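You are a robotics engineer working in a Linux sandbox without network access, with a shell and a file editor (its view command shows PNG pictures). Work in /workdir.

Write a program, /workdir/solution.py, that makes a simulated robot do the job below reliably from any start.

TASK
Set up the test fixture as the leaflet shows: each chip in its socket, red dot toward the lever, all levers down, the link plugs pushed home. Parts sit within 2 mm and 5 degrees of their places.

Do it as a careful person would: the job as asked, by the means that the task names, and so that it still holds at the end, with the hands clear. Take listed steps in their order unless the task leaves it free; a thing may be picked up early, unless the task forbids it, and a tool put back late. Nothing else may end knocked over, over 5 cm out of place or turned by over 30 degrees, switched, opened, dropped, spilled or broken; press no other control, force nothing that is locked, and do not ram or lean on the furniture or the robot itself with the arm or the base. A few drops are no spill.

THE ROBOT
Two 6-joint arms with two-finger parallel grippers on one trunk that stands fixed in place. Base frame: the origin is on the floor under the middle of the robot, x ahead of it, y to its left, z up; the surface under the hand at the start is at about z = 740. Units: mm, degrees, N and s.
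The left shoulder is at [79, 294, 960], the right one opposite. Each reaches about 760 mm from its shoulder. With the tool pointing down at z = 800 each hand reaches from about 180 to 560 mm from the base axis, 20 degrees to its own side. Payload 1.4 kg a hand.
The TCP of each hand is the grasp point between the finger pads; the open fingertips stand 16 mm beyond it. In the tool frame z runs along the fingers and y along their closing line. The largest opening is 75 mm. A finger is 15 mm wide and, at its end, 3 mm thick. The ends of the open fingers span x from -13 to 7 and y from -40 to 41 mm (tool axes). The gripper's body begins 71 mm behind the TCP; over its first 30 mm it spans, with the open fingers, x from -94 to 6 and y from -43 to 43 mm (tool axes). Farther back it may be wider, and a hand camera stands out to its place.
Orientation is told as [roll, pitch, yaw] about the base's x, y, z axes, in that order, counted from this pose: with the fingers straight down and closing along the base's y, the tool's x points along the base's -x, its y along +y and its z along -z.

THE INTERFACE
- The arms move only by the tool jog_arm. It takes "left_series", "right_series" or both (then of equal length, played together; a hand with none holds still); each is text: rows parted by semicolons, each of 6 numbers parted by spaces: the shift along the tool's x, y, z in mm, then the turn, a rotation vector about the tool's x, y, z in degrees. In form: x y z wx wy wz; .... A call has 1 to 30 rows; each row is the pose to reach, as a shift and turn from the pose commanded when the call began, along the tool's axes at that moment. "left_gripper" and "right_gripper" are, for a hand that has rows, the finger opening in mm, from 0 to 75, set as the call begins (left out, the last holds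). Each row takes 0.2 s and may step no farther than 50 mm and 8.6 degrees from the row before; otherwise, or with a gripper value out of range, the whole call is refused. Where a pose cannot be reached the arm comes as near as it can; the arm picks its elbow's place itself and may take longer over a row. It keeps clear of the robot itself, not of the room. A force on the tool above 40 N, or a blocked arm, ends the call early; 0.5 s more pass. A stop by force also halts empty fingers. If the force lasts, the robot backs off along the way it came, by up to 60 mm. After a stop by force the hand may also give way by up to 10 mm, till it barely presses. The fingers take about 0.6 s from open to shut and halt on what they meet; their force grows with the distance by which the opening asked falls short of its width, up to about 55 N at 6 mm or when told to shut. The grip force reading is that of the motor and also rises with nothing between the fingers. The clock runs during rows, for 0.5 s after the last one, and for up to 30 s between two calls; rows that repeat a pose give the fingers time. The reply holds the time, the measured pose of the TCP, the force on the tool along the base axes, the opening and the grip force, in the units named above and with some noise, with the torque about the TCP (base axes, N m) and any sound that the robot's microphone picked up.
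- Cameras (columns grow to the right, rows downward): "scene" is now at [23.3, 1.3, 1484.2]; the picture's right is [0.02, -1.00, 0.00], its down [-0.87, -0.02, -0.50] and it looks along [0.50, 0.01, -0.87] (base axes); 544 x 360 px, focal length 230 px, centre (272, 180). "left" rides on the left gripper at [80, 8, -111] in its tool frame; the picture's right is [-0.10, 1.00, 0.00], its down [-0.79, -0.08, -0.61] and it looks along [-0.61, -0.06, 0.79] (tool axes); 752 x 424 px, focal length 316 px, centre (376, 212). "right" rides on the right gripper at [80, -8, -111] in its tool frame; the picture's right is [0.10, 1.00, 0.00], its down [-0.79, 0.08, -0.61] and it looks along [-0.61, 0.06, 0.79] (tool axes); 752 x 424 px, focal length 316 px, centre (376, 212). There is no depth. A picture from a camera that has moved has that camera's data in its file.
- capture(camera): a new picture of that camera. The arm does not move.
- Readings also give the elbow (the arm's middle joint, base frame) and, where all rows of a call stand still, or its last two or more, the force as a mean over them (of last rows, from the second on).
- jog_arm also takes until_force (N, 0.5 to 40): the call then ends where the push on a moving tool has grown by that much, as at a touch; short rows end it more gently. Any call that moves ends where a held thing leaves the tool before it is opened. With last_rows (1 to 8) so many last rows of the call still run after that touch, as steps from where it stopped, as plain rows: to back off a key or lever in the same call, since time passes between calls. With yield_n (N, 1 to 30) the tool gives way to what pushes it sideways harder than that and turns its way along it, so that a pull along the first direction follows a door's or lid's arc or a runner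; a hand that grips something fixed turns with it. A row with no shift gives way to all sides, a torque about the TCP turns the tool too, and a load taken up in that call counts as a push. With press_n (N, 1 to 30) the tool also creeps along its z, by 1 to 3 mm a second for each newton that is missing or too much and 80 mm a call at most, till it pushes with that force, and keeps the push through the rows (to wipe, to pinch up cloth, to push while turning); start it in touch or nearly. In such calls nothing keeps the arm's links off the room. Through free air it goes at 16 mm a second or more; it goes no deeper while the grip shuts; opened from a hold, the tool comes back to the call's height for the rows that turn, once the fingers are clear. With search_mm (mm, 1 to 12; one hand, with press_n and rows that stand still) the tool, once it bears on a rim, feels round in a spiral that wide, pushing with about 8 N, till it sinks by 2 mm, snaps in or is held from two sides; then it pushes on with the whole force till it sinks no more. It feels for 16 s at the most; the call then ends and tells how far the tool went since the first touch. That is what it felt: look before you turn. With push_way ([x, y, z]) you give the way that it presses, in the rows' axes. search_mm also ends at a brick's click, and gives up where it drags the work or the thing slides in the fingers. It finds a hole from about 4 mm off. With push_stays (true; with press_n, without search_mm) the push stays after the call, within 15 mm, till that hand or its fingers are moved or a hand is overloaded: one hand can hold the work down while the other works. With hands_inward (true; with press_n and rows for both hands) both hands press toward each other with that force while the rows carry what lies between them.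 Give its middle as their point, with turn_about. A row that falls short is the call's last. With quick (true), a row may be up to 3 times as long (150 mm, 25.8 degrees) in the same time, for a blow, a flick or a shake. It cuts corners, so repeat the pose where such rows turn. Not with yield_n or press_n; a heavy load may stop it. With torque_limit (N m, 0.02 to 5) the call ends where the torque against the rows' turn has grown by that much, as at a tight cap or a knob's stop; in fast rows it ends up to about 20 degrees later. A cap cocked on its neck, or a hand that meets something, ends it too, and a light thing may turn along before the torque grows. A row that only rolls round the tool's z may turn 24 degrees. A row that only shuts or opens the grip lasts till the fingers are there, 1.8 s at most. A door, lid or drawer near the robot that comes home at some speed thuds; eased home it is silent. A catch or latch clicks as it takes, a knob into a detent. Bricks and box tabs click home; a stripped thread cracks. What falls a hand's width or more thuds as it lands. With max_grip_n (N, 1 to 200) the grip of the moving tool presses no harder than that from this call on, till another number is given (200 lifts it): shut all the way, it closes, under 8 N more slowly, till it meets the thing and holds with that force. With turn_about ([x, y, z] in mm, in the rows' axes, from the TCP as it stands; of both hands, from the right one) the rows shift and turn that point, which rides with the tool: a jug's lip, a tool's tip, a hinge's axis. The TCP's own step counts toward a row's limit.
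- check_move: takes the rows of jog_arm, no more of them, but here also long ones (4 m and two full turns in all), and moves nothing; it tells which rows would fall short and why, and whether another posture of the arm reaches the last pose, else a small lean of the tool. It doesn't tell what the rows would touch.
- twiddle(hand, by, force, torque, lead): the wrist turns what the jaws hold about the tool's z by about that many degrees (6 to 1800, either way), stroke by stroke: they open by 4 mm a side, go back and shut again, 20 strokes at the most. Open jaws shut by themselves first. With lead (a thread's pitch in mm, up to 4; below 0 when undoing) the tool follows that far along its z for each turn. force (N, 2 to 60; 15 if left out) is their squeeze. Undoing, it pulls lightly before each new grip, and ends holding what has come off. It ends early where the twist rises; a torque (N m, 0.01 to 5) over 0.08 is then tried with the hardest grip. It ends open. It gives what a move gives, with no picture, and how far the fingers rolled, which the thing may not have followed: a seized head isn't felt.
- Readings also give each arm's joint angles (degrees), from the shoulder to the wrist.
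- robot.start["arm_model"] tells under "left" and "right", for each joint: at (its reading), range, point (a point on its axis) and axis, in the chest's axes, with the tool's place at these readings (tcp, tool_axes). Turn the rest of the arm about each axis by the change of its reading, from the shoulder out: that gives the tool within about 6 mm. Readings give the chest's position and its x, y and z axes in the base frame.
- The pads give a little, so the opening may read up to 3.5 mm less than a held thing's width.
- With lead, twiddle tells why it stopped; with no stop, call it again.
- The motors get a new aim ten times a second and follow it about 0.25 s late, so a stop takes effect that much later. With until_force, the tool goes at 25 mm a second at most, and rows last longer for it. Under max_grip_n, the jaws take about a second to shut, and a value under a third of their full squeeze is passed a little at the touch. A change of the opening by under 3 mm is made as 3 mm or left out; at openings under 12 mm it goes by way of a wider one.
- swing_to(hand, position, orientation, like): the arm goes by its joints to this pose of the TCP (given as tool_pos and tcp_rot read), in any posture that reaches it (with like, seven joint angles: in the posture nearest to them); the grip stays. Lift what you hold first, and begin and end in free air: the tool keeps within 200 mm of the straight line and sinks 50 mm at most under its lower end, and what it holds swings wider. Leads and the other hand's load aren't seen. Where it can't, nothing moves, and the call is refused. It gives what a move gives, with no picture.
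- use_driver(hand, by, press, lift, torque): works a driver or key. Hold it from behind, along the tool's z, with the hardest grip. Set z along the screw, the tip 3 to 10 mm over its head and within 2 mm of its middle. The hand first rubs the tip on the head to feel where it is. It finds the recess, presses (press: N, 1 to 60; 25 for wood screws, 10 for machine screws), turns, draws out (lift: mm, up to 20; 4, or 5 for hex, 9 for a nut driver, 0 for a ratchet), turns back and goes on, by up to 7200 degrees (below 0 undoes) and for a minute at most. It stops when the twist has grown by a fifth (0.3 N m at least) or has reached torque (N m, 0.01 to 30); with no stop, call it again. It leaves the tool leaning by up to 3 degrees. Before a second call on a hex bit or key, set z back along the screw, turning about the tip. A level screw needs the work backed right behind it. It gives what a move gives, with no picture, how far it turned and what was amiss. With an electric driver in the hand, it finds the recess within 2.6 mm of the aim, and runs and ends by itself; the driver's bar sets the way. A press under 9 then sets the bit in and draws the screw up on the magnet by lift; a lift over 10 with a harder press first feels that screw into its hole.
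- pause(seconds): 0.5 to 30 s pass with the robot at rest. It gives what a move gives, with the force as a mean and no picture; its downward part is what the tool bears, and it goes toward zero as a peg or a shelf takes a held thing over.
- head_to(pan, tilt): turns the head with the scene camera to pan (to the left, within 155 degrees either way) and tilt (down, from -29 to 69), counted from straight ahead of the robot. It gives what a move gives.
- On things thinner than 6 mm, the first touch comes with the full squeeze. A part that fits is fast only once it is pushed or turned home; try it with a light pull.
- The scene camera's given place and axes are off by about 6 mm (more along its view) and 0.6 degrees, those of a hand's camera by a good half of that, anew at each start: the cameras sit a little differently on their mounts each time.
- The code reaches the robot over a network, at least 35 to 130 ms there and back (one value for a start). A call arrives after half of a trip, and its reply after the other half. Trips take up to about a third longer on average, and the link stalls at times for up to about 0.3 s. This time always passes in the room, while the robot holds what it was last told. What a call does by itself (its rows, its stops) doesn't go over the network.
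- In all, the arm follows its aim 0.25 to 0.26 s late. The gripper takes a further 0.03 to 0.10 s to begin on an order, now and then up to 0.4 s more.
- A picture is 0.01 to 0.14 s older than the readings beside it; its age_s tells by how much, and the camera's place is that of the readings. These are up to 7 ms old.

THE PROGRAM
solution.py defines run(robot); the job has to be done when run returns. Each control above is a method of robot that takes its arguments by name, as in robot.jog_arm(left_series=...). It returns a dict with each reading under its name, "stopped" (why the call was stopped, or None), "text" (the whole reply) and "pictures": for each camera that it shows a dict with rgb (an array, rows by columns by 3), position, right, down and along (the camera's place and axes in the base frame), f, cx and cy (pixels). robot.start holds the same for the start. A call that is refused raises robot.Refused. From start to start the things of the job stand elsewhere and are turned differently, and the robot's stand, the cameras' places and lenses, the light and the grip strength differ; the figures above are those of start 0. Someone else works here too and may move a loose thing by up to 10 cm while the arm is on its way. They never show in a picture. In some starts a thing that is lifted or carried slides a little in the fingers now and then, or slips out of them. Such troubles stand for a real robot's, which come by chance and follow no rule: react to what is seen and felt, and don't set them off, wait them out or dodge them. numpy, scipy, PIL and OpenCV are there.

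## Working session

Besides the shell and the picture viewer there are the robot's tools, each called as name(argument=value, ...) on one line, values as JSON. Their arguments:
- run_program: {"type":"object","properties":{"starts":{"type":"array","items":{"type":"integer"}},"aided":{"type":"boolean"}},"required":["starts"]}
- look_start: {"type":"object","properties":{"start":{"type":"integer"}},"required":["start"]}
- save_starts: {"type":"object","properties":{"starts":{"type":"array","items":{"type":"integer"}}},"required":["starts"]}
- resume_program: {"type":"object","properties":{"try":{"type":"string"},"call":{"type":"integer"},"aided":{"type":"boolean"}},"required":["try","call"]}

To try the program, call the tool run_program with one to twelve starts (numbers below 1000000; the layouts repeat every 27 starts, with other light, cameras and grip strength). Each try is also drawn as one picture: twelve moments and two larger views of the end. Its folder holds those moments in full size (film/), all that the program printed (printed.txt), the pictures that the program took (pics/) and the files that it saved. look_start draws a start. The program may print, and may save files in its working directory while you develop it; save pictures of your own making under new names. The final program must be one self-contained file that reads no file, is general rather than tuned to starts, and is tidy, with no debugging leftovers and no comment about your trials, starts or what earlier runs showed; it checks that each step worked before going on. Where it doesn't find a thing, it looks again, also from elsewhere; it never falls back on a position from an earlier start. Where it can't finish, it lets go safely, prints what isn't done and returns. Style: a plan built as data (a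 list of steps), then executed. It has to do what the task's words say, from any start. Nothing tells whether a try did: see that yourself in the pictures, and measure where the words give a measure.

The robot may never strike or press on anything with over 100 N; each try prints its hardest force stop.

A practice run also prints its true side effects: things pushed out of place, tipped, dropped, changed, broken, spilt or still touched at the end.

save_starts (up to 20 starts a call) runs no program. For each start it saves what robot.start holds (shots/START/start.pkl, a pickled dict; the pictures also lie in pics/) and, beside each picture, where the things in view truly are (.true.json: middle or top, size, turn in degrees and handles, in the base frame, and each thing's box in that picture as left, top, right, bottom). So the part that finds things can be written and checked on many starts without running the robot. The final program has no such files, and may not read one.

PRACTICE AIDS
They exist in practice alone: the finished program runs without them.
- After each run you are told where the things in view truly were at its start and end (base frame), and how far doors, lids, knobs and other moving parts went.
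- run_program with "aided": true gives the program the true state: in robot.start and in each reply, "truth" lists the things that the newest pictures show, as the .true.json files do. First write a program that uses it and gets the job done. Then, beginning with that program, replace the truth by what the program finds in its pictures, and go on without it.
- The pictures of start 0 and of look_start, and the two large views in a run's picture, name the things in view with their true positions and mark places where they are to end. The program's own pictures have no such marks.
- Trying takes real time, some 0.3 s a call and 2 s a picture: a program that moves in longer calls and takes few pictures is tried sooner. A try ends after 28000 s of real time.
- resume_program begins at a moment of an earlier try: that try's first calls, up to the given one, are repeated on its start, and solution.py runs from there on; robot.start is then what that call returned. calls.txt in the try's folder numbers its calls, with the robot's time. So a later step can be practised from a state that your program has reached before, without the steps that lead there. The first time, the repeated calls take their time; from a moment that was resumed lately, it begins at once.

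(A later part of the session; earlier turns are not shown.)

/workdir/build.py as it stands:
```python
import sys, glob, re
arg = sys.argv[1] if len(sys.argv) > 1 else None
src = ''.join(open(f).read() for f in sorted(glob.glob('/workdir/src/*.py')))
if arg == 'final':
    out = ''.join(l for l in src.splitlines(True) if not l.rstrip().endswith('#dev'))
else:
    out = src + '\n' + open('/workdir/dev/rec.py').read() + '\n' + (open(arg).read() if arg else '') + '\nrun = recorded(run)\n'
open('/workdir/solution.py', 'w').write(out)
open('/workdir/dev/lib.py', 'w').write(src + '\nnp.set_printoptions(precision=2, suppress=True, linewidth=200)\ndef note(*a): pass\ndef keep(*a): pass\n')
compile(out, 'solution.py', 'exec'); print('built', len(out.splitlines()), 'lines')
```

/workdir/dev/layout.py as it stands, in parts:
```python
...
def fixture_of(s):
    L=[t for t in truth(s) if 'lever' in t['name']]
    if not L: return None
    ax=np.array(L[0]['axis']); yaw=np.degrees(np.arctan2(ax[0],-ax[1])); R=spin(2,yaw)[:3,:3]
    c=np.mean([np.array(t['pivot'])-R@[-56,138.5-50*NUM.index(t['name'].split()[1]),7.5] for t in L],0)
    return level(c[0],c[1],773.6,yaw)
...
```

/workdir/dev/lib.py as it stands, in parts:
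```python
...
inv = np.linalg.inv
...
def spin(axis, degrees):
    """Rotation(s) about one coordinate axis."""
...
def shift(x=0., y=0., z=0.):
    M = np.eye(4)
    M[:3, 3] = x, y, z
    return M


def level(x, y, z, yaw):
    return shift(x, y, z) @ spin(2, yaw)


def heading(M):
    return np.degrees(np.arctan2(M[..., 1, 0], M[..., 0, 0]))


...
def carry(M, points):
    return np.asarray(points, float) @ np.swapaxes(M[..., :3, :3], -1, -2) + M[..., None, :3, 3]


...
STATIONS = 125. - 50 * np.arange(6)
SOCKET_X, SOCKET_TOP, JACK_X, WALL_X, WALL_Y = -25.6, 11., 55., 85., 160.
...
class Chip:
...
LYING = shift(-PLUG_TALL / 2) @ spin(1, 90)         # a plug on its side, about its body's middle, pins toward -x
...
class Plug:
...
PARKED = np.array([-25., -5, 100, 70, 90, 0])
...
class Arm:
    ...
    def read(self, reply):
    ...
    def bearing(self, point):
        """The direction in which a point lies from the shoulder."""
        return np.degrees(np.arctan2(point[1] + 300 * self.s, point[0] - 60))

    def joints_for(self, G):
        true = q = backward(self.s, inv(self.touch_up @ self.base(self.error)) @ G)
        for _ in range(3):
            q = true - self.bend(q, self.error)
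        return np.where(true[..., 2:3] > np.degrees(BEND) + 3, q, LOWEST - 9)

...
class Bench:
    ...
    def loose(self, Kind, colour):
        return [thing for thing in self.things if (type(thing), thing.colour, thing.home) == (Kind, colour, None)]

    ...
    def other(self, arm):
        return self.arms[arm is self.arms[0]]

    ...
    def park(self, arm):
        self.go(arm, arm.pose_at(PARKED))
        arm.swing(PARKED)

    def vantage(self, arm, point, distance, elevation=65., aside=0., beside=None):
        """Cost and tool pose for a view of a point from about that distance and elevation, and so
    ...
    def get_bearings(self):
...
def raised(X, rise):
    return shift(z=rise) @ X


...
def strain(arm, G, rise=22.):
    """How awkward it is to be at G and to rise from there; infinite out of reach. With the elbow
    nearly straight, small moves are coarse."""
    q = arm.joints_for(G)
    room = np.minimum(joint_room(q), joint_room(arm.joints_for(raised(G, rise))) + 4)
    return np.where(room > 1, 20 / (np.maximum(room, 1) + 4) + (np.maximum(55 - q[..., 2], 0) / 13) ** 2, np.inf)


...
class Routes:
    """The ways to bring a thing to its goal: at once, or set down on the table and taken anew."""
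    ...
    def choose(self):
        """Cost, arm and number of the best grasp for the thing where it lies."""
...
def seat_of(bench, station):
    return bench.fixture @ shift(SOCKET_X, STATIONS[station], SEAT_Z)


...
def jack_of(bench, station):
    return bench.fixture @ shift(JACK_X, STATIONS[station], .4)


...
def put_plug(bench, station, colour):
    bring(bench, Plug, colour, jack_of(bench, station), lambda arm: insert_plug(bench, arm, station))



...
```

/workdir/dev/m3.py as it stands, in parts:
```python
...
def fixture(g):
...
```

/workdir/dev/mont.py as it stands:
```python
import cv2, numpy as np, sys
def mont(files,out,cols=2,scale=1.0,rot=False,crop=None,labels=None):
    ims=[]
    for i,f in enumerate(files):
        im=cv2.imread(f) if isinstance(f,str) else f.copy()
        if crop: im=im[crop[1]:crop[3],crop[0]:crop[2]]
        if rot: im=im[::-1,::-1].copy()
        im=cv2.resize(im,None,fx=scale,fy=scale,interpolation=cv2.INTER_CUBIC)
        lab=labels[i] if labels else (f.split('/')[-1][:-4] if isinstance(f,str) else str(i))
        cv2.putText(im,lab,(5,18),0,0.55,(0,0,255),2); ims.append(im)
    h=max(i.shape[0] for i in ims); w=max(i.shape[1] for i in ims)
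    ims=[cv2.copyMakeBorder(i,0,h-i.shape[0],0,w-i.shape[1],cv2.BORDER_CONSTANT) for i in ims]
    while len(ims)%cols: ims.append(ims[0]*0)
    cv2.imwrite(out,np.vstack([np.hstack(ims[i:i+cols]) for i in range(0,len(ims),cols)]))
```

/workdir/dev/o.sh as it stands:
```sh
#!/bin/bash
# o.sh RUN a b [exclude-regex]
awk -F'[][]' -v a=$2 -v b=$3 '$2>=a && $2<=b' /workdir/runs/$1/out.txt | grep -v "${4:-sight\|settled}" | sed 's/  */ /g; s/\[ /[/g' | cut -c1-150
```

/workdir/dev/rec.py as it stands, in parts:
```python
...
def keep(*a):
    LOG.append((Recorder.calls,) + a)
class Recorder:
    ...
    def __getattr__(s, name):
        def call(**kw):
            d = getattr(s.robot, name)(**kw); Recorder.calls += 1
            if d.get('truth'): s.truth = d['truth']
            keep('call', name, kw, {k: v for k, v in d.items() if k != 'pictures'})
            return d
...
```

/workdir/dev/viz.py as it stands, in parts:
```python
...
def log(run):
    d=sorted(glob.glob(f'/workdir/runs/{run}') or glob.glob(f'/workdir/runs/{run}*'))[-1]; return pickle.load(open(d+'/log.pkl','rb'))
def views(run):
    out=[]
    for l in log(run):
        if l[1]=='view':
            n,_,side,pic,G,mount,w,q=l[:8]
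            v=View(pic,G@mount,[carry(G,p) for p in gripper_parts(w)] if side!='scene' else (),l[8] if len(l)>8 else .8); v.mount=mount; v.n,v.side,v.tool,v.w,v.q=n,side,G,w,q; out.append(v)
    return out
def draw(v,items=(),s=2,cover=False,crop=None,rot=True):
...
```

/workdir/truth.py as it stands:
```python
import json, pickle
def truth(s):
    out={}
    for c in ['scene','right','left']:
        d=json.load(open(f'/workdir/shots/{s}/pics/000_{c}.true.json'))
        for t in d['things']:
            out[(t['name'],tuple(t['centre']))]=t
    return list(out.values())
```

View /workdir/v/a.png

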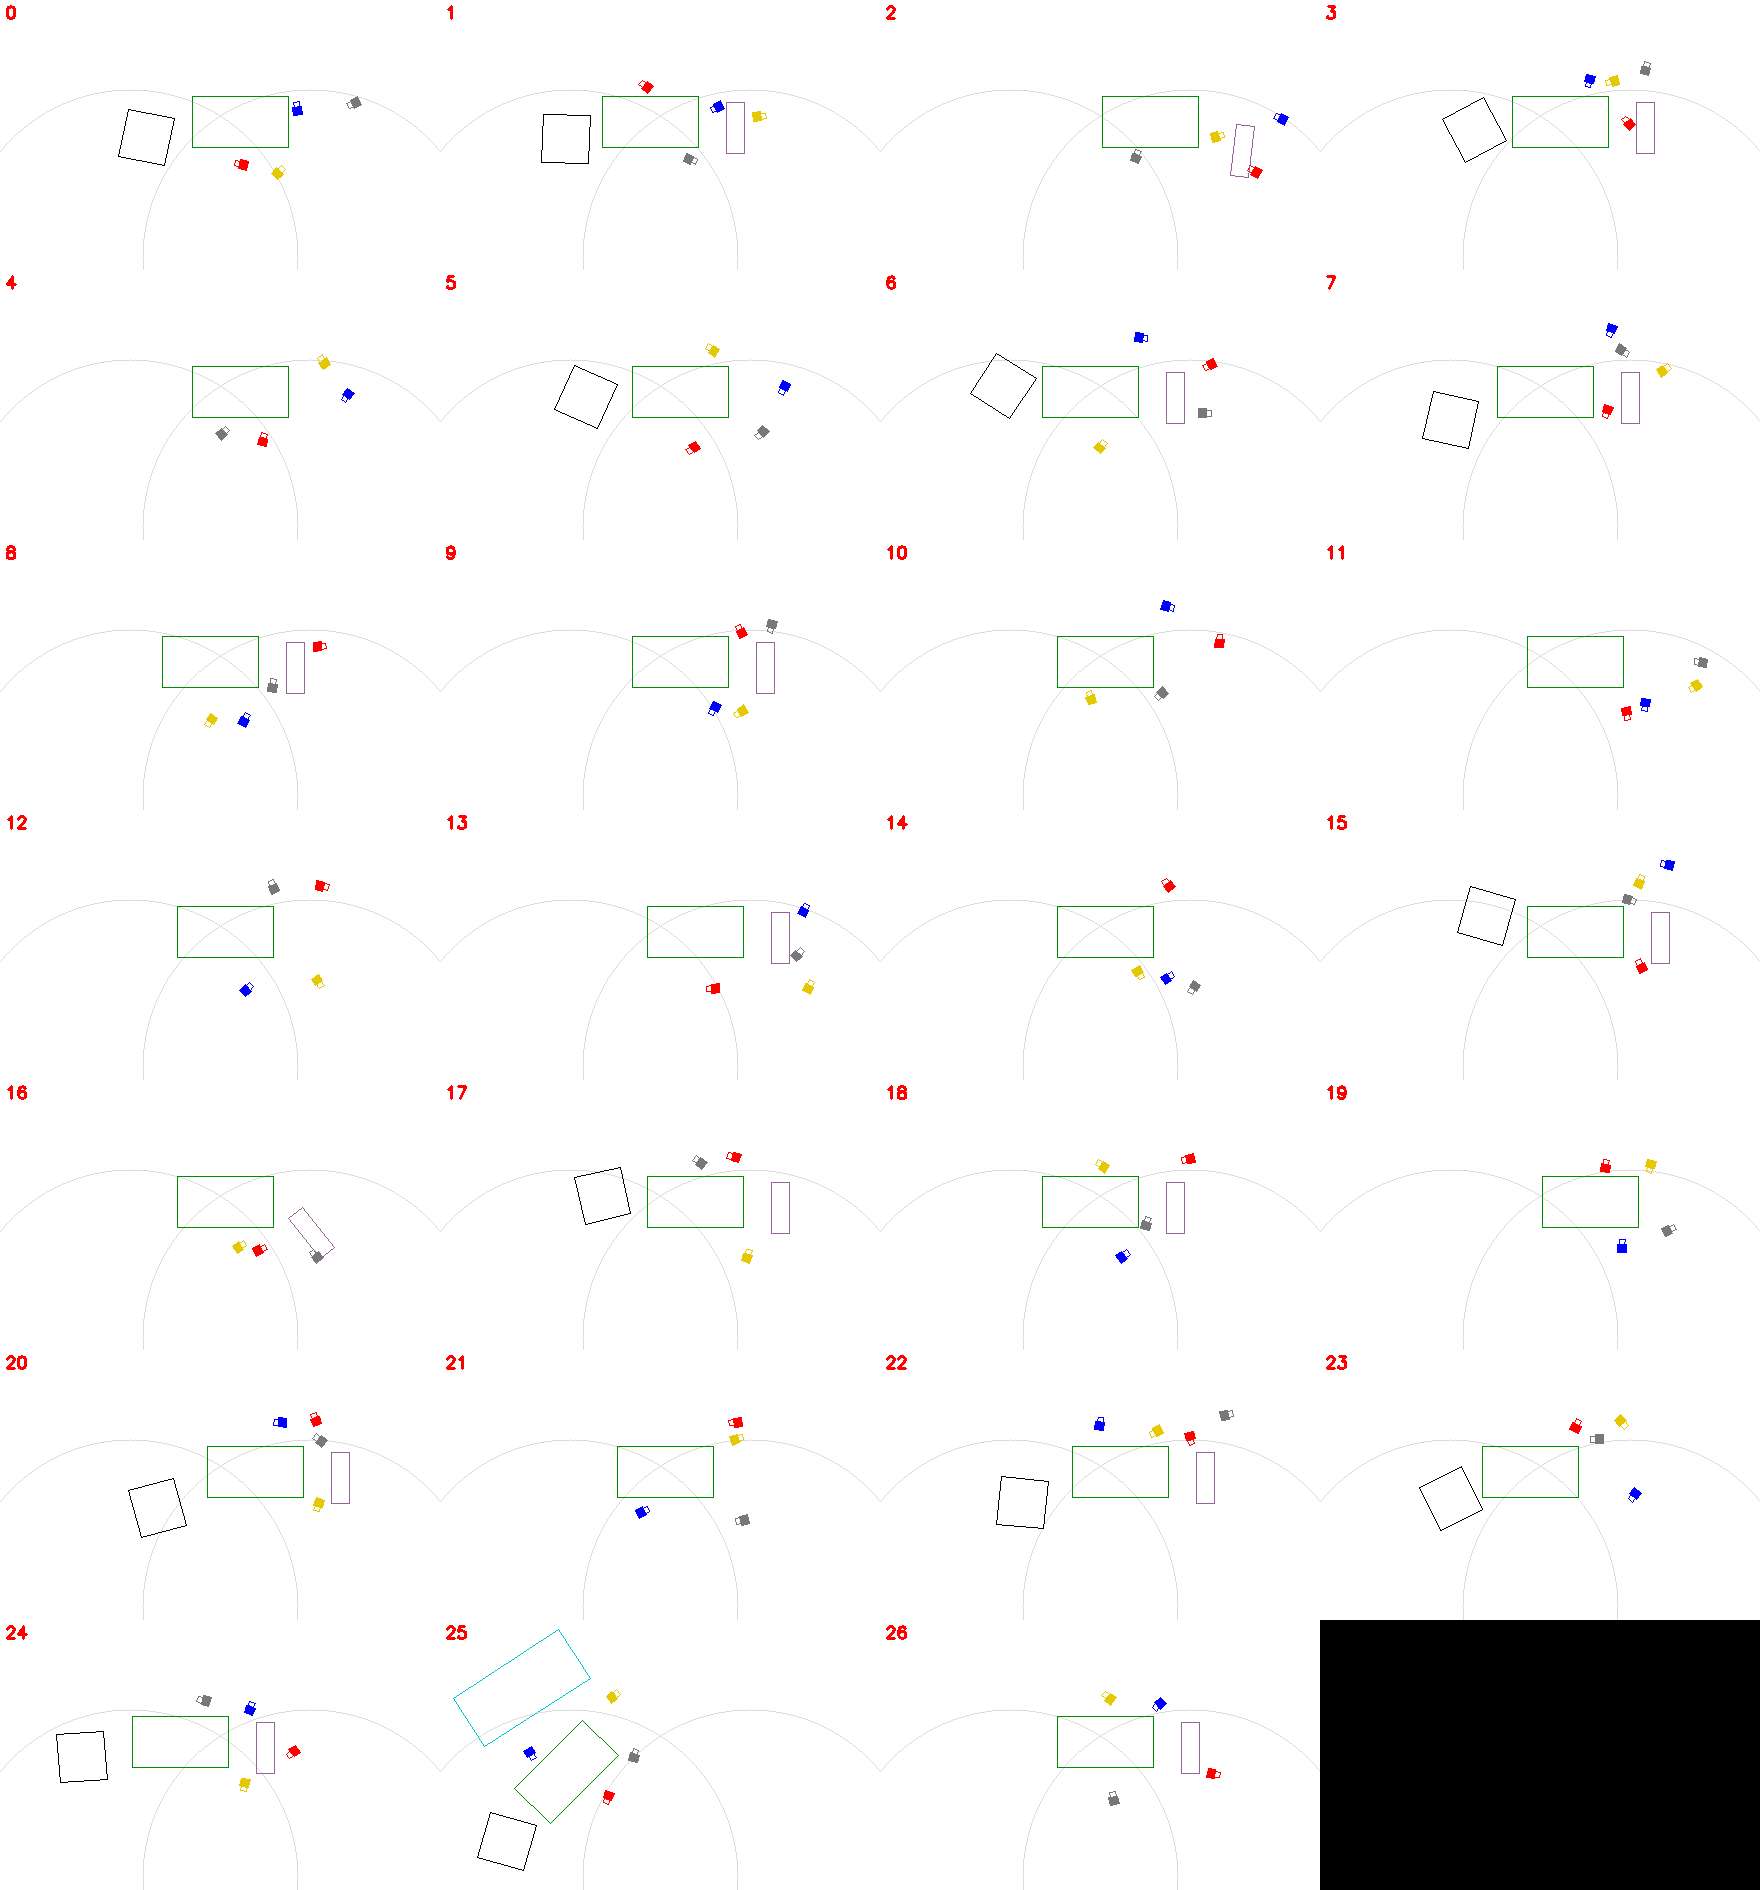

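```bash
cd /workdir && cat > dev/feas.py <<'EOF'
import sys, pickle; sys.path.insert(0,'/workdir/dev'); sys.path.insert(0,'/workdir')
from lib import *
from layout import fixture_of
from truth import truth
class R: pass
def mock(s, placed=()):
    r=R(); r.start=pickle.load(open(f'/workdir/shots/{s}/start.pkl','rb'))
    b=Bench(r); b.fixture=fixture_of(s); b.levers_down=set(range(6))
    for a in b.arms: a.q=PARKED.copy(); a.hub=b.fixture
    P=carry(inv(b.fixture),b.ground.places)
    b.ground.bare=(P[...,0]>-225)&(P[...,0]<330)&(abs(P[...,1])<620)&~((abs(P[...,0])<WALL_X)&(abs(P[...,1])<WALL_Y))
    T=truth(s); h=[t for t in T if 'holder' in t['name']]
    H=level(*h[0]['centre'],h[0]['yaw']) if h else b.fixture@level(-20,-283,0,-90)
    Q=carry(inv(H),b.ground.places); b.ground.bare&=~((abs(Q[...,0])<30)&(abs(Q[...,1])<85))
    Q=P-[-55,290,0]; b.ground.bare&=~((abs(Q[...,0])<90)&(abs(Q[...,1])<90))
    for k in range(6):
        c=Chip('white',seat_of(b,k)); c.home=k; b.things.append(c)
    for t in T:
        if 'link' in t['name']:
            X=level(*t['centre'][:2],746.5,t['yaw'])@shift(0,-8,0)@spin(2,-90)
            b.things.append(Plug(t['name'].split()[0],X@LYING))
    return b
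ST={'red':0,'yellow':2,'blue':3,'white':5}
if __name__=='__main__':
  for s in map(int,sys.argv[1:]) if sys.argv[1:] else range(27):
    b=mock(s); line=f'{s:2d} '
    for c,k in ST.items():
        p=b.loose(Plug,c)
        if not p: line+=f'{c[0]} ? | '; continue
        p=p[0]; out=[]
        for others in (0,1):
            keep_=list(b.things)
            if others:
                b.things=[t for t in b.things if t.home is not None or t is p]
                for c2,k2 in ST.items():
                    if c2!=c: q=Plug(c2,jack_of(b,k2)); q.home=k2; b.things.append(q)
            ro=Routes(b,p,jack_of(b,k)); cost,arm,g=ro.choose(); out.append((cost,arm,g)); b.things=keep_
        (c0,a0,g0),(c1,a1,g1)=out
        line+=f'{c[0]} {c0:5.1f} {a0.side[0] if a0 else "-"}{g0 if g0 is not None else "":>3} /{c1:5.1f} | '
    w=[]
    for k in ST.values():
        g=Plug.grasps[Plug.final][0]; J=jack_of(b,k)
        for arm in b.arms:
            if np.isfinite(strain(arm,J@g)):
                arm.q=arm.joints_for(raised(J,36)@g); wa=b.other(arm); pt=raised(J,12)[:3,3]
                w.append('%s%.0f:%.1f'%(arm.side[0],strain(arm,J@g),b.vantage(wa,pt,240,28,wa.bearing(pt)-heading(b.fixture)-65*wa.s,arm)[0])); arm.q=PARKED.copy()
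    print(line,' '.join(w),flush=True)
EOF
timeout 550 python3 dev/feas.py
```

```text
 0 r   8.4 r 93 /  8.3 | y   8.1 r 93 /  8.1 | b   9.8 r124 /  9.6 | w   8.9 r150 /  8.8 |  l0:2.6 r0:2.7 l0:2.7 r0:3.0 l0:2.6 r0:2.6 r0:2.9
 1 r  17.3 l284 / 30.4 | y   8.6 r 93 /  8.5 | b   8.9 r150 /  8.8 | w   8.5 r150 /  8.5 |  l0:2.7 r7:2.9 l0:2.9 r0:2.8 l0:3.0 r0:2.9 l0:2.8 r0:2.7
 2 r   8.2 r 60 /  8.1 | y   8.2 r 93 /  8.2 | b   9.8 r 91 /  9.8 | w   8.3 r123 /  8.3 |  l0:2.7 r0:3.0 l3:2.9 r0:2.6 r0:2.9 r0:2.8
 3 r   9.3 r111 /  9.3 | y  10.9 r205 / 10.9 | b  10.3 r199 / 10.3 | w   9.7 r297 /  9.7 |  l0:2.9 r0:2.8 l0:2.7 r0:3.0 l0:3.1 r0:2.7 r0:2.9
 4 r   8.2 r 93 /  8.2 | y   8.9 r153 /  8.8 | b   8.4 r120 /  8.2 | w   8.4 r 60 /  8.3 |  l0:2.9 r0:2.8 l0:2.7 r0:3.0 l0:2.8 r0:2.7 r0:2.9
 5 r   8.3 r 90 /  8.3 | y   9.8 r261 /  9.7 | b   8.4 r120 /  8.3 | w   8.8 r150 /  8.8 |  l0:2.6 r0:2.8 l0:2.7 r0:3.0 l0:2.8 r0:2.7 r0:2.9
 6 r   9.1 r198 /  9.1 | y   8.5 r 90 /  8.5 | b  14.0 r320 / 21.6 | w   8.3 r 63 /  8.4 |  l0:2.7 r7:2.8 l0:2.9 r0:2.8 l0:3.0 r0:2.9 l0:2.6 r0:2.7
 7 r   8.3 r 90 /  8.3 | y   9.2 r249 /  8.7 | b  11.2 r348 / 11.2 | w   9.9 r258 /  9.8 |  l0:2.6 r0:3.0 l0:2.9 r0:2.9 l0:2.7 r0:3.0 l2:2.9 r0:2.6
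 8 r   9.3 r123 /  9.5 | y   8.2 l120 /  8.2 | b   8.3 r 93 /  8.3 | w   8.3 r 93 /  8.3 |  l0:2.7 r7:2.9 l0:2.6 r0:2.8 l0:3.0 r0:2.9 l0:2.8 r0:2.7
 9 r  22.2 r153 /  8.8 | y   8.3 r 90 /  8.0 | b   8.3 r120 /  8.2 | w   9.1 r198 /  9.0 |  l0:2.6 r0:2.8 l0:2.7 r0:3.0 l0:2.8 r0:2.7 r0:2.9
10 r   8.8 r153 /  8.7 | y   8.5 r123 /  8.4 | b  12.4 r320 / 12.1 | w   8.1 r 90 /  8.1 |  l0:2.6 r0:3.0 l0:3.0 r0:2.9 l0:2.7 r0:3.0 l2:2.9 r0:2.6
11 r   8.1 r 90 /  8.1 | y   8.2 r120 /  8.2 | b   8.2 r 90 /  8.1 | w   8.8 r120 /  8.8 |  l0:3.0 r0:2.8 l0:2.8 r0:2.7 l2:2.9 r0:2.6 r0:2.8
12 r  24.6 r272 / 24.5 | y   8.3 r 90 /  8.1 | b   8.3 r 63 /  8.3 | w   9.5 r249 /  9.4 |  l0:2.6 r0:3.0 l0:3.0 r0:2.9 l0:2.7 r0:3.0 l2:2.9 r0:2.6
13 r   8.1 r 63 /  8.1 | y   8.1 r 93 /  8.1 | b   8.8 r153 /  8.7 | w   8.8 r 63 /  8.8 |  l0:3.0 r0:2.9 l0:2.8 r0:2.7 l2:2.9 r0:2.6 r0:2.8
14 r   9.6 r297 /  9.6 | y   9.7 l210 /  8.2 | b   8.4 r 63 /  8.2 | w   8.2 r 90 /  8.2 |  l0:2.6 r0:3.0 l0:2.9 r0:2.9 l0:2.7 r0:3.0 l2:2.9 r0:2.6
15 r   8.1 r 93 /  8.1 | y   9.4 r249 /  9.3 | b  18.2 r380 / 23.1 | w  10.6 r 70 / 10.5 |  l0:3.0 r0:2.9 l0:2.8 r0:2.7 l2:2.9 r0:2.6 r0:2.8
16 r   8.4 r 90 /  8.4 | y   8.8 r 93 /  8.3 | b ? | w  12.4 r234 / 12.4 |  l0:2.6 r0:2.9 l0:2.9 r0:2.9 l0:2.7 r0:3.0 l2:2.9 r0:2.6
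17 r  16.0 r321 / 10.5 | y   8.1 r 93 /  8.1 | b ? | w   9.9 r249 /  9.7 |  l0:3.0 r0:2.9 l0:2.8 r0:2.7 l2:2.9 r0:2.6 r0:2.8
18 r  11.2 r205 / 20.4 | y  26.0 r274 / 26.0 | b   8.4 r 90 /  8.3 | w  11.2 r183 / 11.0 |  l0:2.7 r7:2.9 l0:2.9 r0:2.8 l0:2.9 r0:2.9 l0:3.1 r0:2.7
19 r  13.3 r159 / 10.9 | y   9.0 r198 /  9.0 | b   8.2 r 93 /  8.1 | w   9.3 r201 /  9.1 |  l0:2.7 r0:3.0 l3:2.9 r0:2.6 r0:2.9 r0:2.8
20 r   9.6 r297 /  9.6 | y   8.1 r 90 /  8.1 | b  21.7 r323 / 12.0 | w   9.2 r201 /  9.2 |  l0:3.0 r0:2.9 l0:3.1 r0:2.7 l2:2.9 r0:2.6 r0:2.8
21 r  12.3 r276 / 12.0 | y  10.2 r154 /  9.8 | b   8.4 r120 /  8.3 | w   1.8 r  0 /  1.8 |  l0:2.6 r0:3.0 l0:3.0 r0:2.9 l0:2.7 r0:3.0 l2:2.9 r0:2.6
22 r   8.9 r198 /  8.9 | y  11.0 r205 / 11.3 | b  39.9 r389 / 39.9 | w  12.8 r316 / 12.8 |  l0:2.9 r0:2.8 l0:2.7 r0:3.0 l0:2.8 r0:2.7 r0:2.6
23 r  10.9 r267 / 10.9 | y   9.9 r342 /  9.9 | b   8.2 r 90 /  8.2 | w  10.1 r 61 / 10.1 |  l0:2.7 r7:2.8 l0:2.9 r0:2.8 l0:2.9 r0:2.9 l0:2.6 r0:2.7
24 r   8.7 r150 /  8.7 | y   8.4 l120 /  8.4 | b   9.1 r249 /  9.1 | w  14.4 l278 / 14.4 |  l0:2.8 l0:2.7 r7:2.8 l0:2.6 r0:3.0 l0:2.9 r0:2.9
25 r  13.0 l 90 / 13.4 | y  56.2 l245 / 56.2 | b   8.8 l120 / 21.9 | w   8.6 l123 /  8.7 |  l3:6.7 l1:6.0 l1:6.4 l1:7.2
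26 r   8.4 r 60 /  8.4 | y  13.7 r251 / 14.8 | b  10.1 r199 / 10.1 | w   8.2 r 93 /  8.2 |  l0:2.6 r0:3.0 l0:2.9 r0:2.9 l0:2.7 r0:3.0 l2:2.9 r0:2.6
```

```bash
cd /workdir && cat > exp/p2.py <<'EOF'
def run(robot):
    b = Bench(robot); b.get_bearings(); keep('fixture', b.fixture)
    for k, c in ((2, 'yellow'), (3, 'blue'), (5, 'white')):
        try:
            put_plug(b, k, c)
        except Trouble as t: print(t)
    keep('ground', b.ground.bare)
    for arm in b.arms: b.park(arm)
EOF
python3 - <<'EOF'
s=open('/workdir/dev/rec.py').read()
s=s.replace("d = getattr(s.robot, name)(**kw); Recorder.calls += 1","t0 = time.time(); d = getattr(s.robot, name)(**kw); Recorder.calls += 1; d['wall'] = time.time() - t0")
open('/workdir/dev/rec.py','w').write(s)
EOF
python3 build.py exp/p2.py
```

```text
built 1693 lines
```

run_program(starts=[27,31,35,38])

```text
start 27: the program ran to its end; ended at 755 s after 554 calls; force stops 0; side effects: none; picture: runs/019_start27/film.png
truly, at the start (base frame, mm): white chip middle [497.0, 238.0, 755.0], turned -101.0 degrees; purple chip middle [428.0, 301.0, 755.0], turned 79.0 degrees; grey chip middle [488.0, 191.0, 755.0], turned -101.0 degrees; purple chip middle [409.0, 206.0, 755.0], turned -101.0 degrees; white chip middle [419.0, 253.0, 755.0], turned 79.0 degrees; grey chip middle [506.0, 285.0, 755.0], turned -101.0 degrees; red link plug middle [368.0, -70.0, 746.0], turned -13.0 degrees; yellow link plug middle [343.0, -196.0, 746.0], turned -134.0 degrees; blue link plug middle [556.0, -257.0, 746.0], turned -84.0 degrees; white link plug middle [573.0, -446.0, 746.0], turned 28.0 degrees; socket four lever middle [454.0, -81.0, 801.0], turned to 0.0 degrees (shut 90.0, open 0.0); socket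 three lever middle [454.0, -31.0, 801.0], turned to 0.0 degrees (shut 90.0, open 0.0); socket five lever middle [454.0, -131.0, 801.0], turned to 0.0 degrees (shut 90.0, open 0.0); socket two lever middle [454.0, 19.0, 801.0], turned to 0.0 degrees (shut 90.0, open 0.0); socket one lever middle [454.0, 69.0, 801.0], turned to 0.0 degrees (shut 90.0, open 0.0); chip rest middle [458.0, 246.0, 748.0], turned -101.0 degrees
truly, at the end (base frame, mm): white chip middle [497.0, 238.0, 755.0], turned -101.0 degrees; purple chip middle [428.0, 301.0, 755.0], turned 79.0 degrees; grey chip middle [488.0, 191.0, 755.0], turned -101.0 degrees; purple chip middle [409.0, 206.0, 755.0], turned -101.0 degrees; white chip middle [419.0, 253.0, 755.0], turned 79.0 degrees; grey chip middle [506.0, 285.0, 755.0], turned -101.0 degrees; red link plug middle [368.0, -70.0, 746.0], turned -13.0 degrees; yellow link plug middle [565.0, -45.0, 785.0], turned 90.0 degrees; blue link plug middle [565.0, -95.0, 786.0], turned 90.0 degrees; white link plug middle [356.0, -243.0, 746.0], turned -164.0 degrees; plug holder middle [490.0, -350.0, 751.0], turned -90.0 degrees; socket six lever middle [454.0, -181.0, 801.0], turned to 0.0 degrees (shut 90.0, open 0.0); chip rest middle [458.0, 246.0, 748.0], turned -101.0 degrees; socket five lever middle [454.0, -131.0, 801.0], turned to 0.0 degrees (shut 90.0, open 0.0); socket four lever middle [454.0, -81.0, 801.0], turned to 0.0 degrees (shut 90.0, open 0.0)
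truly, parts that move: socket four lever turns from 90 (shut) to 0 (open) degrees: 0 at the start, 0 to 0 on the way, 0 at the end; socket three lever turns from 90 (shut) to 0 (open) degrees: 0 at the start, 0 to 0 on the way, 0 at the end; socket five lever turns from 90 (shut) to 0 (open) degrees: 0 at the start, 0 to 0 on the way, 0 at the end; socket two lever turns from 90 (shut) to 0 (open) degrees: 0 at the start, 0 to 0 on the way, 0 at the end; socket one lever turns from 90 (shut) to 0 (open) degrees: 0 at the start, 0 to 0 on the way, 0 at the end; socket six lever turns from 90 (shut) to 0 (open) degrees: 0 at the start, 0 to 0 on the way, 0 at the end
the white plug is not where it was

start 31: the program ran to its end; ended at 792 s after 448 calls; force stops 0; side effects: none; picture: runs/019_start31/film.png
truly, at the start (base frame, mm): white chip middle [526.0, 251.0, 755.0], turned -83.0 degrees; purple chip middle [441.0, 289.0, 755.0], turned 97.0 degrees; grey chip middle [532.0, 203.0, 755.0], turned -83.0 degrees; purple chip middle [453.0, 193.0, 755.0], turned -83.0 degrees; white chip middle [447.0, 241.0, 755.0], turned 97.0 degrees; grey chip middle [521.0, 298.0, 755.0], turned -83.0 degrees; red link plug middle [351.0, -144.0, 746.0], turned -102.0 degrees; yellow link plug middle [611.0, -345.0, 746.0], turned -55.0 degrees; blue link plug middle [497.0, -424.0, 746.0], turned 53.0 degrees; white link plug middle [375.0, -10.0, 746.0], turned -137.0 degrees; socket five lever middle [454.0, -131.0, 801.0], turned to 0.0 degrees (shut 90.0, open 0.0); socket four lever middle [454.0, -82.0, 801.0], turned to 0.0 degrees (shut 90.0, open 0.0); socket six lever middle [454.0, -181.0, 801.0], turned to 0.0 degrees (shut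 90.0, open 0.0); socket three lever middle [454.0, -31.0, 801.0], turned to 0.0 degrees (shut 90.0, open 0.0); socket two lever middle [454.0, 19.0, 801.0], turned to 0.0 degrees (shut 90.0, open 0.0); socket one lever middle [454.0, 69.0, 801.0], turned to 0.0 degrees (shut 90.0, open 0.0)
truly, at the end (base frame, mm): white chip middle [526.0, 251.0, 755.0], turned -83.0 degrees; purple chip middle [441.0, 289.0, 755.0], turned 97.0 degrees; grey chip middle [532.0, 203.0, 755.0], turned -83.0 degrees; purple chip middle [453.0, 193.0, 755.0], turned -83.0 degrees; white chip middle [447.0, 241.0, 755.0], turned 97.0 degrees; grey chip middle [521.0, 298.0, 755.0], turned -83.0 degrees; red link plug middle [351.0, -144.0, 746.0], turned -102.0 degrees; yellow link plug middle [565.0, -45.0, 779.0], turned 90.0 degrees; blue link plug middle [549.0, -94.0, 781.0], turned 63.0 degrees; white link plug middle [565.0, -195.0, 785.0], turned 90.0 degrees; plug holder middle [490.0, -350.0, 751.0], turned -90.0 degrees; socket six lever middle [454.0, -181.0, 801.0], turned to 0.0 degrees (shut 90.0, open 0.0); chip rest middle [487.0, 246.0, 748.0], turned -83.0 degrees; socket five lever middle [454.0, -131.0, 801.0], turned to 0.0 degrees (shut 90.0, open 0.0); socket four lever middle [454.0, -82.0, 801.0], turned to 0.0 degrees (shut 90.0, open 0.0)
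truly, parts that move: socket five lever turns from 90 (shut) to 0 (open) degrees: 0 at the start, 0 to 0 on the way, 0 at the end; socket four lever turns from 90 (shut) to 0 (open) degrees: 0 at the start, 0 to 0 on the way, 0 at the end; socket six lever turns from 90 (shut) to 0 (open) degrees: 0 at the start, 0 to 0 on the way, 0 at the end; socket three lever turns from 90 (shut) to 0 (open) degrees: 0 at the start, 0 to 0 on the way, 0 at the end; socket two lever turns from 90 (shut) to 0 (open) degrees: 0 at the start, 0 to 0 on the way, 0 at the end; socket one lever turns from 90 (shut) to 0 (open) degrees: 0 at the start, 0 to 0 on the way, 0 at the end

start 35: the program ran to its end; ended at 681 s after 483 calls; force stops 0; side effects: tb link white is still touched; picture: runs/019_start35/film.png
truly, at the start (base frame, mm): white chip middle [534.0, 327.0, 755.0], turned -79.0 degrees; purple chip middle [447.0, 358.0, 755.0], turned 101.0 degrees; grey chip middle [544.0, 280.0, 755.0], turned -79.0 degrees; purple chip middle [465.0, 264.0, 755.0], turned -79.0 degrees; white chip middle [456.0, 311.0, 755.0], turned 101.0 degrees; grey chip middle [525.0, 374.0, 755.0], turned -79.0 degrees; red link plug middle [562.0, -333.0, 746.0], turned -176.0 degrees; yellow link plug middle [313.0, 31.0, 746.0], turned 58.0 degrees; blue link plug middle [317.0, -82.0, 746.0], turned -118.0 degrees; white link plug middle [432.0, -176.0, 746.0], turned -97.0 degrees; socket five lever middle [454.0, -31.0, 801.0], turned to 0.0 degrees (shut 90.0, open 0.0); socket six lever middle [454.0, -81.0, 801.0], turned to 0.0 degrees (shut 90.0, open 0.0); socket four lever middle [454.0, 19.0, 801.0], turned to 0.0 degrees (shut 90.0, open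 0.0); socket three lever middle [454.0, 69.0, 801.0], turned to 0.0 degrees (shut 90.0, open 0.0); socket two lever middle [454.0, 119.0, 801.0], turned to 0.0 degrees (shut 90.0, open 0.0); socket one lever middle [454.0, 169.0, 801.0], turned to 0.0 degrees (shut 90.0, open 0.0)
truly, at the end (base frame, mm): white chip middle [534.0, 327.0, 755.0], turned -79.0 degrees; purple chip middle [447.0, 358.0, 755.0], turned 101.0 degrees; grey chip middle [544.0, 280.0, 755.0], turned -79.0 degrees; purple chip middle [465.0, 264.0, 755.0], turned -79.0 degrees; white chip middle [456.0, 311.0, 755.0], turned 101.0 degrees; grey chip middle [525.0, 374.0, 755.0], turned -79.0 degrees; red link plug middle [562.0, -333.0, 746.0], turned -176.0 degrees; yellow link plug middle [690.0, 36.0, 746.0], turned 72.0 degrees; blue link plug middle [317.0, -82.0, 746.0], turned -118.0 degrees; white link plug middle [298.0, -411.0, 1000.0], turned 64.0 degrees; chip rest middle [495.0, 319.0, 748.0], turned -79.0 degrees; plug holder middle [490.0, -250.0, 751.0], turned -90.0 degrees; socket six lever middle [454.0, -81.0, 801.0], turned to 0.0 degrees (shut 90.0, open 0.0)
truly, parts that move: socket five lever turns from 90 (shut) to 0 (open) degrees: 0 at the start, 0 to 0 on the way, 0 at the end; socket six lever turns from 90 (shut) to 0 (open) degrees: 0 at the start, 0 to 0 on the way, 0 at the end; socket four lever turns from 90 (shut) to 0 (open) degrees: 0 at the start, 0 to 0 on the way, 0 at the end; socket three lever turns from 90 (shut) to 0 (open) degrees: 0 at the start, 0 to 0 on the way, 0 at the end; socket two lever turns from 90 (shut) to 0 (open) degrees: 0 at the start, 0 to 0 on the way, 0 at the end; socket one lever turns from 90 (shut) to 0 (open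) degrees: 0 at the start, 0 to 0 on the way, 0 at the end
the left arm finds no clear way
the left arm finds no clear way

start 38: the program ran to its end; ended at 819 s after 584 calls; force stops 0; side effects: none; picture: runs/019_start38/film.png
truly, at the start (base frame, mm): white chip middle [615.0, 164.0, 755.0], turned -92.0 degrees; purple chip middle [537.0, 214.0, 755.0], turned 88.0 degrees; grey chip middle [614.0, 116.0, 755.0], turned -92.0 degrees; purple chip middle [534.0, 119.0, 755.0], turned -92.0 degrees; white chip middle [535.0, 167.0, 755.0], turned 88.0 degrees; grey chip middle [617.0, 212.0, 755.0], turned -92.0 degrees; red link plug middle [338.0, -289.0, 746.0], turned 99.0 degrees; yellow link plug middle [428.0, -516.0, 746.0], turned 35.0 degrees; blue link plug middle [367.0, -351.0, 746.0], turned 83.0 degrees; white link plug middle [508.0, -536.0, 746.0], turned -8.0 degrees; plug holder middle [490.0, -400.0, 751.0], turned -90.0 degrees; socket six lever middle [454.0, -231.0, 801.0], turned to 0.0 degrees (shut 90.0, open 0.0); socket five lever middle [454.0, -181.0, 801.0], turned to 0.0 degrees (shut 90.0, open 0.0)
truly, at the end (base frame, mm): white chip middle [615.0, 164.0, 755.0], turned -92.0 degrees; purple chip middle [537.0, 214.0, 755.0], turned 88.0 degrees; grey chip middle [614.0, 116.0, 755.0], turned -92.0 degrees; purple chip middle [534.0, 119.0, 755.0], turned -92.0 degrees; white chip middle [535.0, 167.0, 755.0], turned 88.0 degrees; grey chip middle [617.0, 212.0, 755.0], turned -92.0 degrees; red link plug middle [338.0, -289.0, 746.0], turned 99.0 degrees; yellow link plug middle [565.0, -95.0, 785.0], turned 90.0 degrees; blue link plug middle [545.0, -145.0, 781.0], turned 100.0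 degrees; white link plug middle [353.0, -369.0, 746.0], turned -15.0 degrees; socket six lever middle [454.0, -231.0, 801.0], turned to 0.0 degrees (shut 90.0, open 0.0); plug holder middle [490.0, -400.0, 751.0], turned -90.0 degrees; socket five lever middle [454.0, -181.0, 801.0], turned to 0.0 degrees (shut 90.0, open 0.0); socket four lever middle [454.0, -131.0, 801.0], turned to 0.0 degrees (shut 90.0, open 0.0); socket three lever middle [454.0, -81.0, 801.0], turned to 0.0 degrees (shut 90.0, open 0.0)
truly, parts that move: socket six lever turns from 90 (shut) to 0 (open) degrees: 0 at the start, 0 to 0 on the way, 0 at the end; socket five lever turns from 90 (shut) to 0 (open) degrees: 0 at the start, 0 to 0 on the way, 0 at the end; socket four lever turns from 90 (shut) to 0 (open) degrees: 0 at the start, 0 to 0 on the way, 0 at the end; socket three lever turns from 90 (shut) to 0 (open) degrees: 0 at the start, 0 to 0 on the way, 0 at the end; socket two lever turns from 90 (shut) to 0 (open) degrees: 0 at the start, 0 to 0 on the way, 0 at the end; socket one lever turns from 90 (shut) to 0 (open) degrees: 0 at the start, 0 to 0 on the way, 0 at the end
the white plug does not go in
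```

```bash
cd /workdir; dev/o.sh 019_start27 20 330 'sight\|settled\|hold\|again' | head -120; python3 - <<'EOF'
import sys; sys.path.insert(0,'dev')
from viz import *
import collections
t=collections.defaultdict(list)
for l in log('019_start27'):
    if l[1]=='call': t[l[2]].append(l[4]['wall'])
for k,v in t.items(): print(k,len(v),np.sum(v),np.mean(v))
EOF
```

```text
[27] plug blue 0.27 12 [551.03 -277.81 746.46] -5.23
[27] plug white 0.54 38 [423.47 -370.35 747.12] -93.91
[29] plug blue 0.74 52 [551.59 -264.2 745.62] -176.07
[29] plug white 0.91 64 [579.09 -460.86 745.05] -62.06
[31] plug red 0.85 53 [371.64 -82.05 745.67] -103.93
[31] plug yellow 0.84 58 [341.91 -194.21 745.43] 135.65
[31] plug white 0.51 35 [445.5 -341.22 747.07] -175.64
[33] plug yellow 0.86 62 [342.02 -195.05 745.08] 134.8
[35] plug yellow 0.88 59 [341.69 -194.2 745.24] 135.14
[35] route yellow 8.01 right 63 [341.69 -194.2 745.24] 135.14
[46] gripped 29.3
[48] stage 7.54 [363.36 -272.56 746.5 ] 105.0
[50] taken 0
[55] route yellow 1.68 right 0 [357.74 -259.41 745.62] 104.7
[63] gripped 29.3
[67] watch 2.75 [569.1 96.29 843.13]
[70] high [-1.47 -0.24 18.28 -0.22 -0.58 0.06]
[73] over [-2.67 -0.34 -2.53 -0.31 -0.2 -0.01]
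[79] over [0.52 -1.43 -0.93 -0.89 -1.37 -0.09]
[85] over [0.55 0.2 -0.41 -0.28 -2.05 -0.21]
[88] touch [-0.15 1. -1.09 -0.28 -0.97 -0.09] [-0.1 0.2 0.9]
[91] borne [-0.52 0.59 -3.71 0.19 0.15 -0.02] [1.3 -0.5 2.4]
[94] push 12 [-6.31 0.3 -16.61 -0.09 2.37 0.72] [4.1 1.3 9.2]
[98] home 0.64 34 [0.04 0.02 5.46 -0.01 0.03 0.32]
[103] plug blue 0.92 66 [553.26 -265.86 745.48] -174.62
[105] plug blue 0.72 52 [551.56 -264.56 745.36] -174.31
[105] route blue 9.5 right 124 [551.56 -264.56 745.36] -174.31
[113] gripped 30.0
[115] stage 7.77 [340. -227. 746.5] -90.0
[117] taken 0
[122] route blue 1.79 right 0 [339.01 -237.86 745.17] -89.58
[134] gripped 29.3
[138] watch 2.69 [542.23 63.7 904.04]
[141] high [0.62 1.59 19.92 0.24 0.52 0.21]
[144] over [-0.52 0.19 -0.91 -0. 0.76 0.05]
[147] touch [-0.43 0.15 -2.61 -0.01 1.4 -0.09] [-1. -1.1 2.3]
[150] borne [-0.42 0.06 -6.15 0.21 -0.34 0.13] [2.7 0.4 4.2]
[153] push 12 [-7.03 0.22 -15.1 0.21 2.12 0.46] [2.1 0.3 8.5]
[157] home 0.68 39 [0. -0.02 6.37 -0.01 -0.06 0.14]
[162] plug white 0.97 69 [578.71 -462.21 744.51] -63.43
[164] plug white 0.78 59 [577.94 -460.47 745.66] -62.3
[164] route white 8.68 right 150 [577.94 -460.47 745.66] -62.3
[173] gripped 29.3
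[175] stage 7.91 [360. -253. 746.5] 90.0
[178] taken 0
[183] route white 1.9 right 0 [358.67 -239.87 746.27] 90.23
[192] gripped 29.3
[196] watch 2.55 [522.55 -53.98 885.86]
[199] high [-0.82 -0.57 18.8 0.08 0.5 0.22]
[202] over [1.87 -1.57 1.26 -0.25 -0.8 -0.19]
[208] over [-0.32 0.77 0.08 0.02 -0.08 -0.21]
[213] over [-0.32 -0.05 0.15 -0.1 0.09 -0.43]
[216] touch [2.26 0.32 0.19 0.07 -0.99 -0.5 ] [-0.3 -0.6 1.6]
[220] over [-2.01 -0.09 -0.33 -0.17 0.47 0.1 ]
[226] over [0.07 -1.01 0.82 -0.33 0.06 -0.21]
[230] over [0.88 0.3 0.93 -0.11 -0.28 0.15]
[235] over [0.31 -0.51 -1.03 -0.32 0.02 0.03]
[238] touch [2.27 -0.17 0.53 -0.31 -0.52 0.05] [0.2 -0.1 2.2]
[242] over [-1.07 -0.04 0.38 -0.05 0.43 -0.08]
[248] over [0.42 -0.34 0.12 -0. -0.24 0.07]
[251] touch [3.41 0.67 -1.21 0.17 -1.42 -0. ] [-1. 0. 1.4]
[255] over [-0.25 -0.81 -1.17 -0.07 0.43 -0.05]
[261] over [0.09 -0.14 0.84 0.34 0.34 -0.27]
[264] touch [1.96 0.85 1.28 0.78 -1.37 -0.33] [-0.5 -0.1 1.7]
[268] watch 2.55 [522.55 -53.98 885.86]
[271] high [-0.72 -2.75 19.32 0.06 0.32 -0.5 ]
[274] over [0.11 -1.68 -0.38 -0.25 0.26 -0.1 ]
[279] over [-1.74 -0.47 -0.63 -0.21 1.13 0.12]
[282] over [-0.01 -0.02 0.89 -0.03 0.48 0.09]
[285] touch [2.9 0.74 0.33 0.23 -0.31 -0.03] [-0.6 -0.6 0.8]
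[289] over [-0.92 -0.14 -0.04 0.07 0.44 -0.06]
[295] over [0.97 2.15 0.65 0.52 -0.42 0.28]
[298] over [-0.11 0.16 -0.51 -0.13 0.03 0.07]
[301] touch [2.33 0.38 0.35 0.01 -0.42 -0.03] [-0.3 0.5 2.1]
[305] over [-0.61 1.98 1.05 -0.01 0.13 0.3 ]
[309] over [-0.61 -0.47 -0.3 0.08 0.51 -0.12]
[312] touch [3.28 -0.42 -0.77 0.21 -0.65 0.11] [-0.8 0.2 1.5]
[316] over [1.22 -1.41 0.63 -0.08 0.03 -0.12]
[322] over [-1.44 1.99 -1.25 0.63 0.71 0.49]
[328] over [-0.33 -0.41 0.89 0.8 0.75 0.08]
capture 234 145.07223463058472 0.6199668146606184
swing_to 11 8.084172487258911 0.7349247715689919
head_to 1 0.738753080368042 0.738753080368042
jog_arm 308 712.5730075836182 2.313548725920838
```

```bash
cd /workdir && cat > dev/w.py <<'EOF'
import sys; sys.path.insert(0,'/workdir/dev')
from viz import *
run=sys.argv[1]; ns=[int(a) for a in sys.argv[2].split(',')]; k=int(sys.argv[3]); s=float(sys.argv[4]) if len(sys.argv)>4 else 3
w,h=(int(a) for a in sys.argv[5].split('x')) if len(sys.argv)>5 else (125,100)
F=[l[2] for l in log(run) if l[1]=='fixture'][0]
V=[v for v in views(run) if v.n in ns]
ims=[draw(v,s=s,crop=(carry(F,[(JACK_X,STATIONS[k],15)])[0],w,h) if w<700 else None) for v in V]
mont(ims,'v/a.png',max(1,int(1500//(w*s))),labels=[f'{v.n} {v.side[0]}' for v in V])
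EOF
python3 dev/w.py 019_start27 70,85,88,91,94,98,144,147,150,153,157,93 2 3; dev/o.sh 019_start27 68 98 'settled'
```

```text
[69] sight right 0.94 234 [-0.16 -0.38 1.22 0.07 -0.09 -0. ] 0.73
[70] sight left 0.96 243 [-1.8 1.31 -1.08 -0.01 -0.16 -0.22] 0.32
[70] hold 0.79 68 [-0.07 -0.09 -0.05 -0.01 -0.85 -0.08] 29.3 pad [-2.67 0.09 18.54] 59.12
[70] high [-1.47 -0.24 18.28 -0.22 -0.58 0.06]
[72] sight right 0.8 130 [0.09 2.05 -0.5 -0.12 0.02 -0.12] 0.76
[73] sight left 0.94 146 [-0.03 -0.15 -0.09 -0.05 -0.07 -0.04] 0.3
[73] hold 0.59 47 [-0.11 -0.1 0.24 0.04 -0.65 0.01] 29.3 pad [-2.91 0.1 18.42] 58.47
[73] over [-2.67 -0.34 -2.53 -0.31 -0.2 -0.01]
[78] sight right 0.8 130 [-0.24 -1.37 0.5 0.13 0.01 0.1 ] 0.8
[79] sight left 0.93 165 [-0.34 -0.29 0.07 0.06 -0.05 0.08] 0.3
[79] hold 0.59 49 [0.03 -0.13 -0.24 0.05 -0.47 0.02] 29.3 pad [-2.67 0.13 18.46] 58.0
[79] over [0.52 -1.43 -0.93 -0.89 -1.37 -0.09]
[84] sight right 0.83 143 [0.68 -0.46 0.29 0.05 0.09 -0.01] 0.81
[85] sight left 0.92 166 [-0.22 -0.29 -0.09 -0.03 -0.05 0.03] 0.29
[85] hold 0.59 48 [-0. -0.1 -0.35 -0.08 -0.84 0.07] 29.3 pad [-2.32 0.1 18.46] 57.15
[85] over [0.55 0.2 -0.41 -0.28 -2.05 -0.21]
[87] sight right 0.77 111 [-0.13 0.31 -1.66 -0.05 -0.26 -0.09] 0.85
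[88] sight left 0.93 138 [-0.04 -0.06 0.04 0.03 -0.03 -0.02] 0.28
[88] hold 0.64 47 [-0.26 -0.12 0.41 -0.01 1.52 -0.01] 29.3 pad [-2.72 0.12 18.18] 58.68
[88] touch [-0.15 1. -1.09 -0.28 -0.97 -0.09] [-0.1 0.2 0.9]
[90] sight right 0.55 75 [-2.56 -0.63 1.16 0.12 -0.43 0.19] 0.8
[91] sight left 0.96 139 [-0.08 -0.11 0.1 -0.04 -0. -0.03] 0.28
[91] hold 0.47 32 [-0.8 -0.01 0.85 0. 0.3 0.02] 29.3 pad [-3.54 0.01 17.34] 58.97
[91] borne [-0.52 0.59 -3.71 0.19 0.15 -0.02] [1.3 -0.5 2.4]
[93] sight right 0.16 21 [1.17 2.57 -4.78 0.5 -0.32 -0.65] 0.8
[94] sight left 0.98 142 [-0.01 -0.02 -0.06 0.05 -0. 0.01] 0.29
[94] hold 0.84 21 [1.36 -0.01 -2.41 -0.02 1.06 -0.03] 29.3 pad [-1.22 0.01 18.85] 60.04
[94] push 12 [-6.31 0.3 -16.61 -0.09 2.37 0.72] [4.1 1.3 9.2]
[98] sight left 0.78 230 [-0.26 -0.25 0.1 0.02 -0.01 0.11] 0.31
[98] home 0.64 34 [0.04 0.02 5.46 -0.01 0.03 0.32]
```

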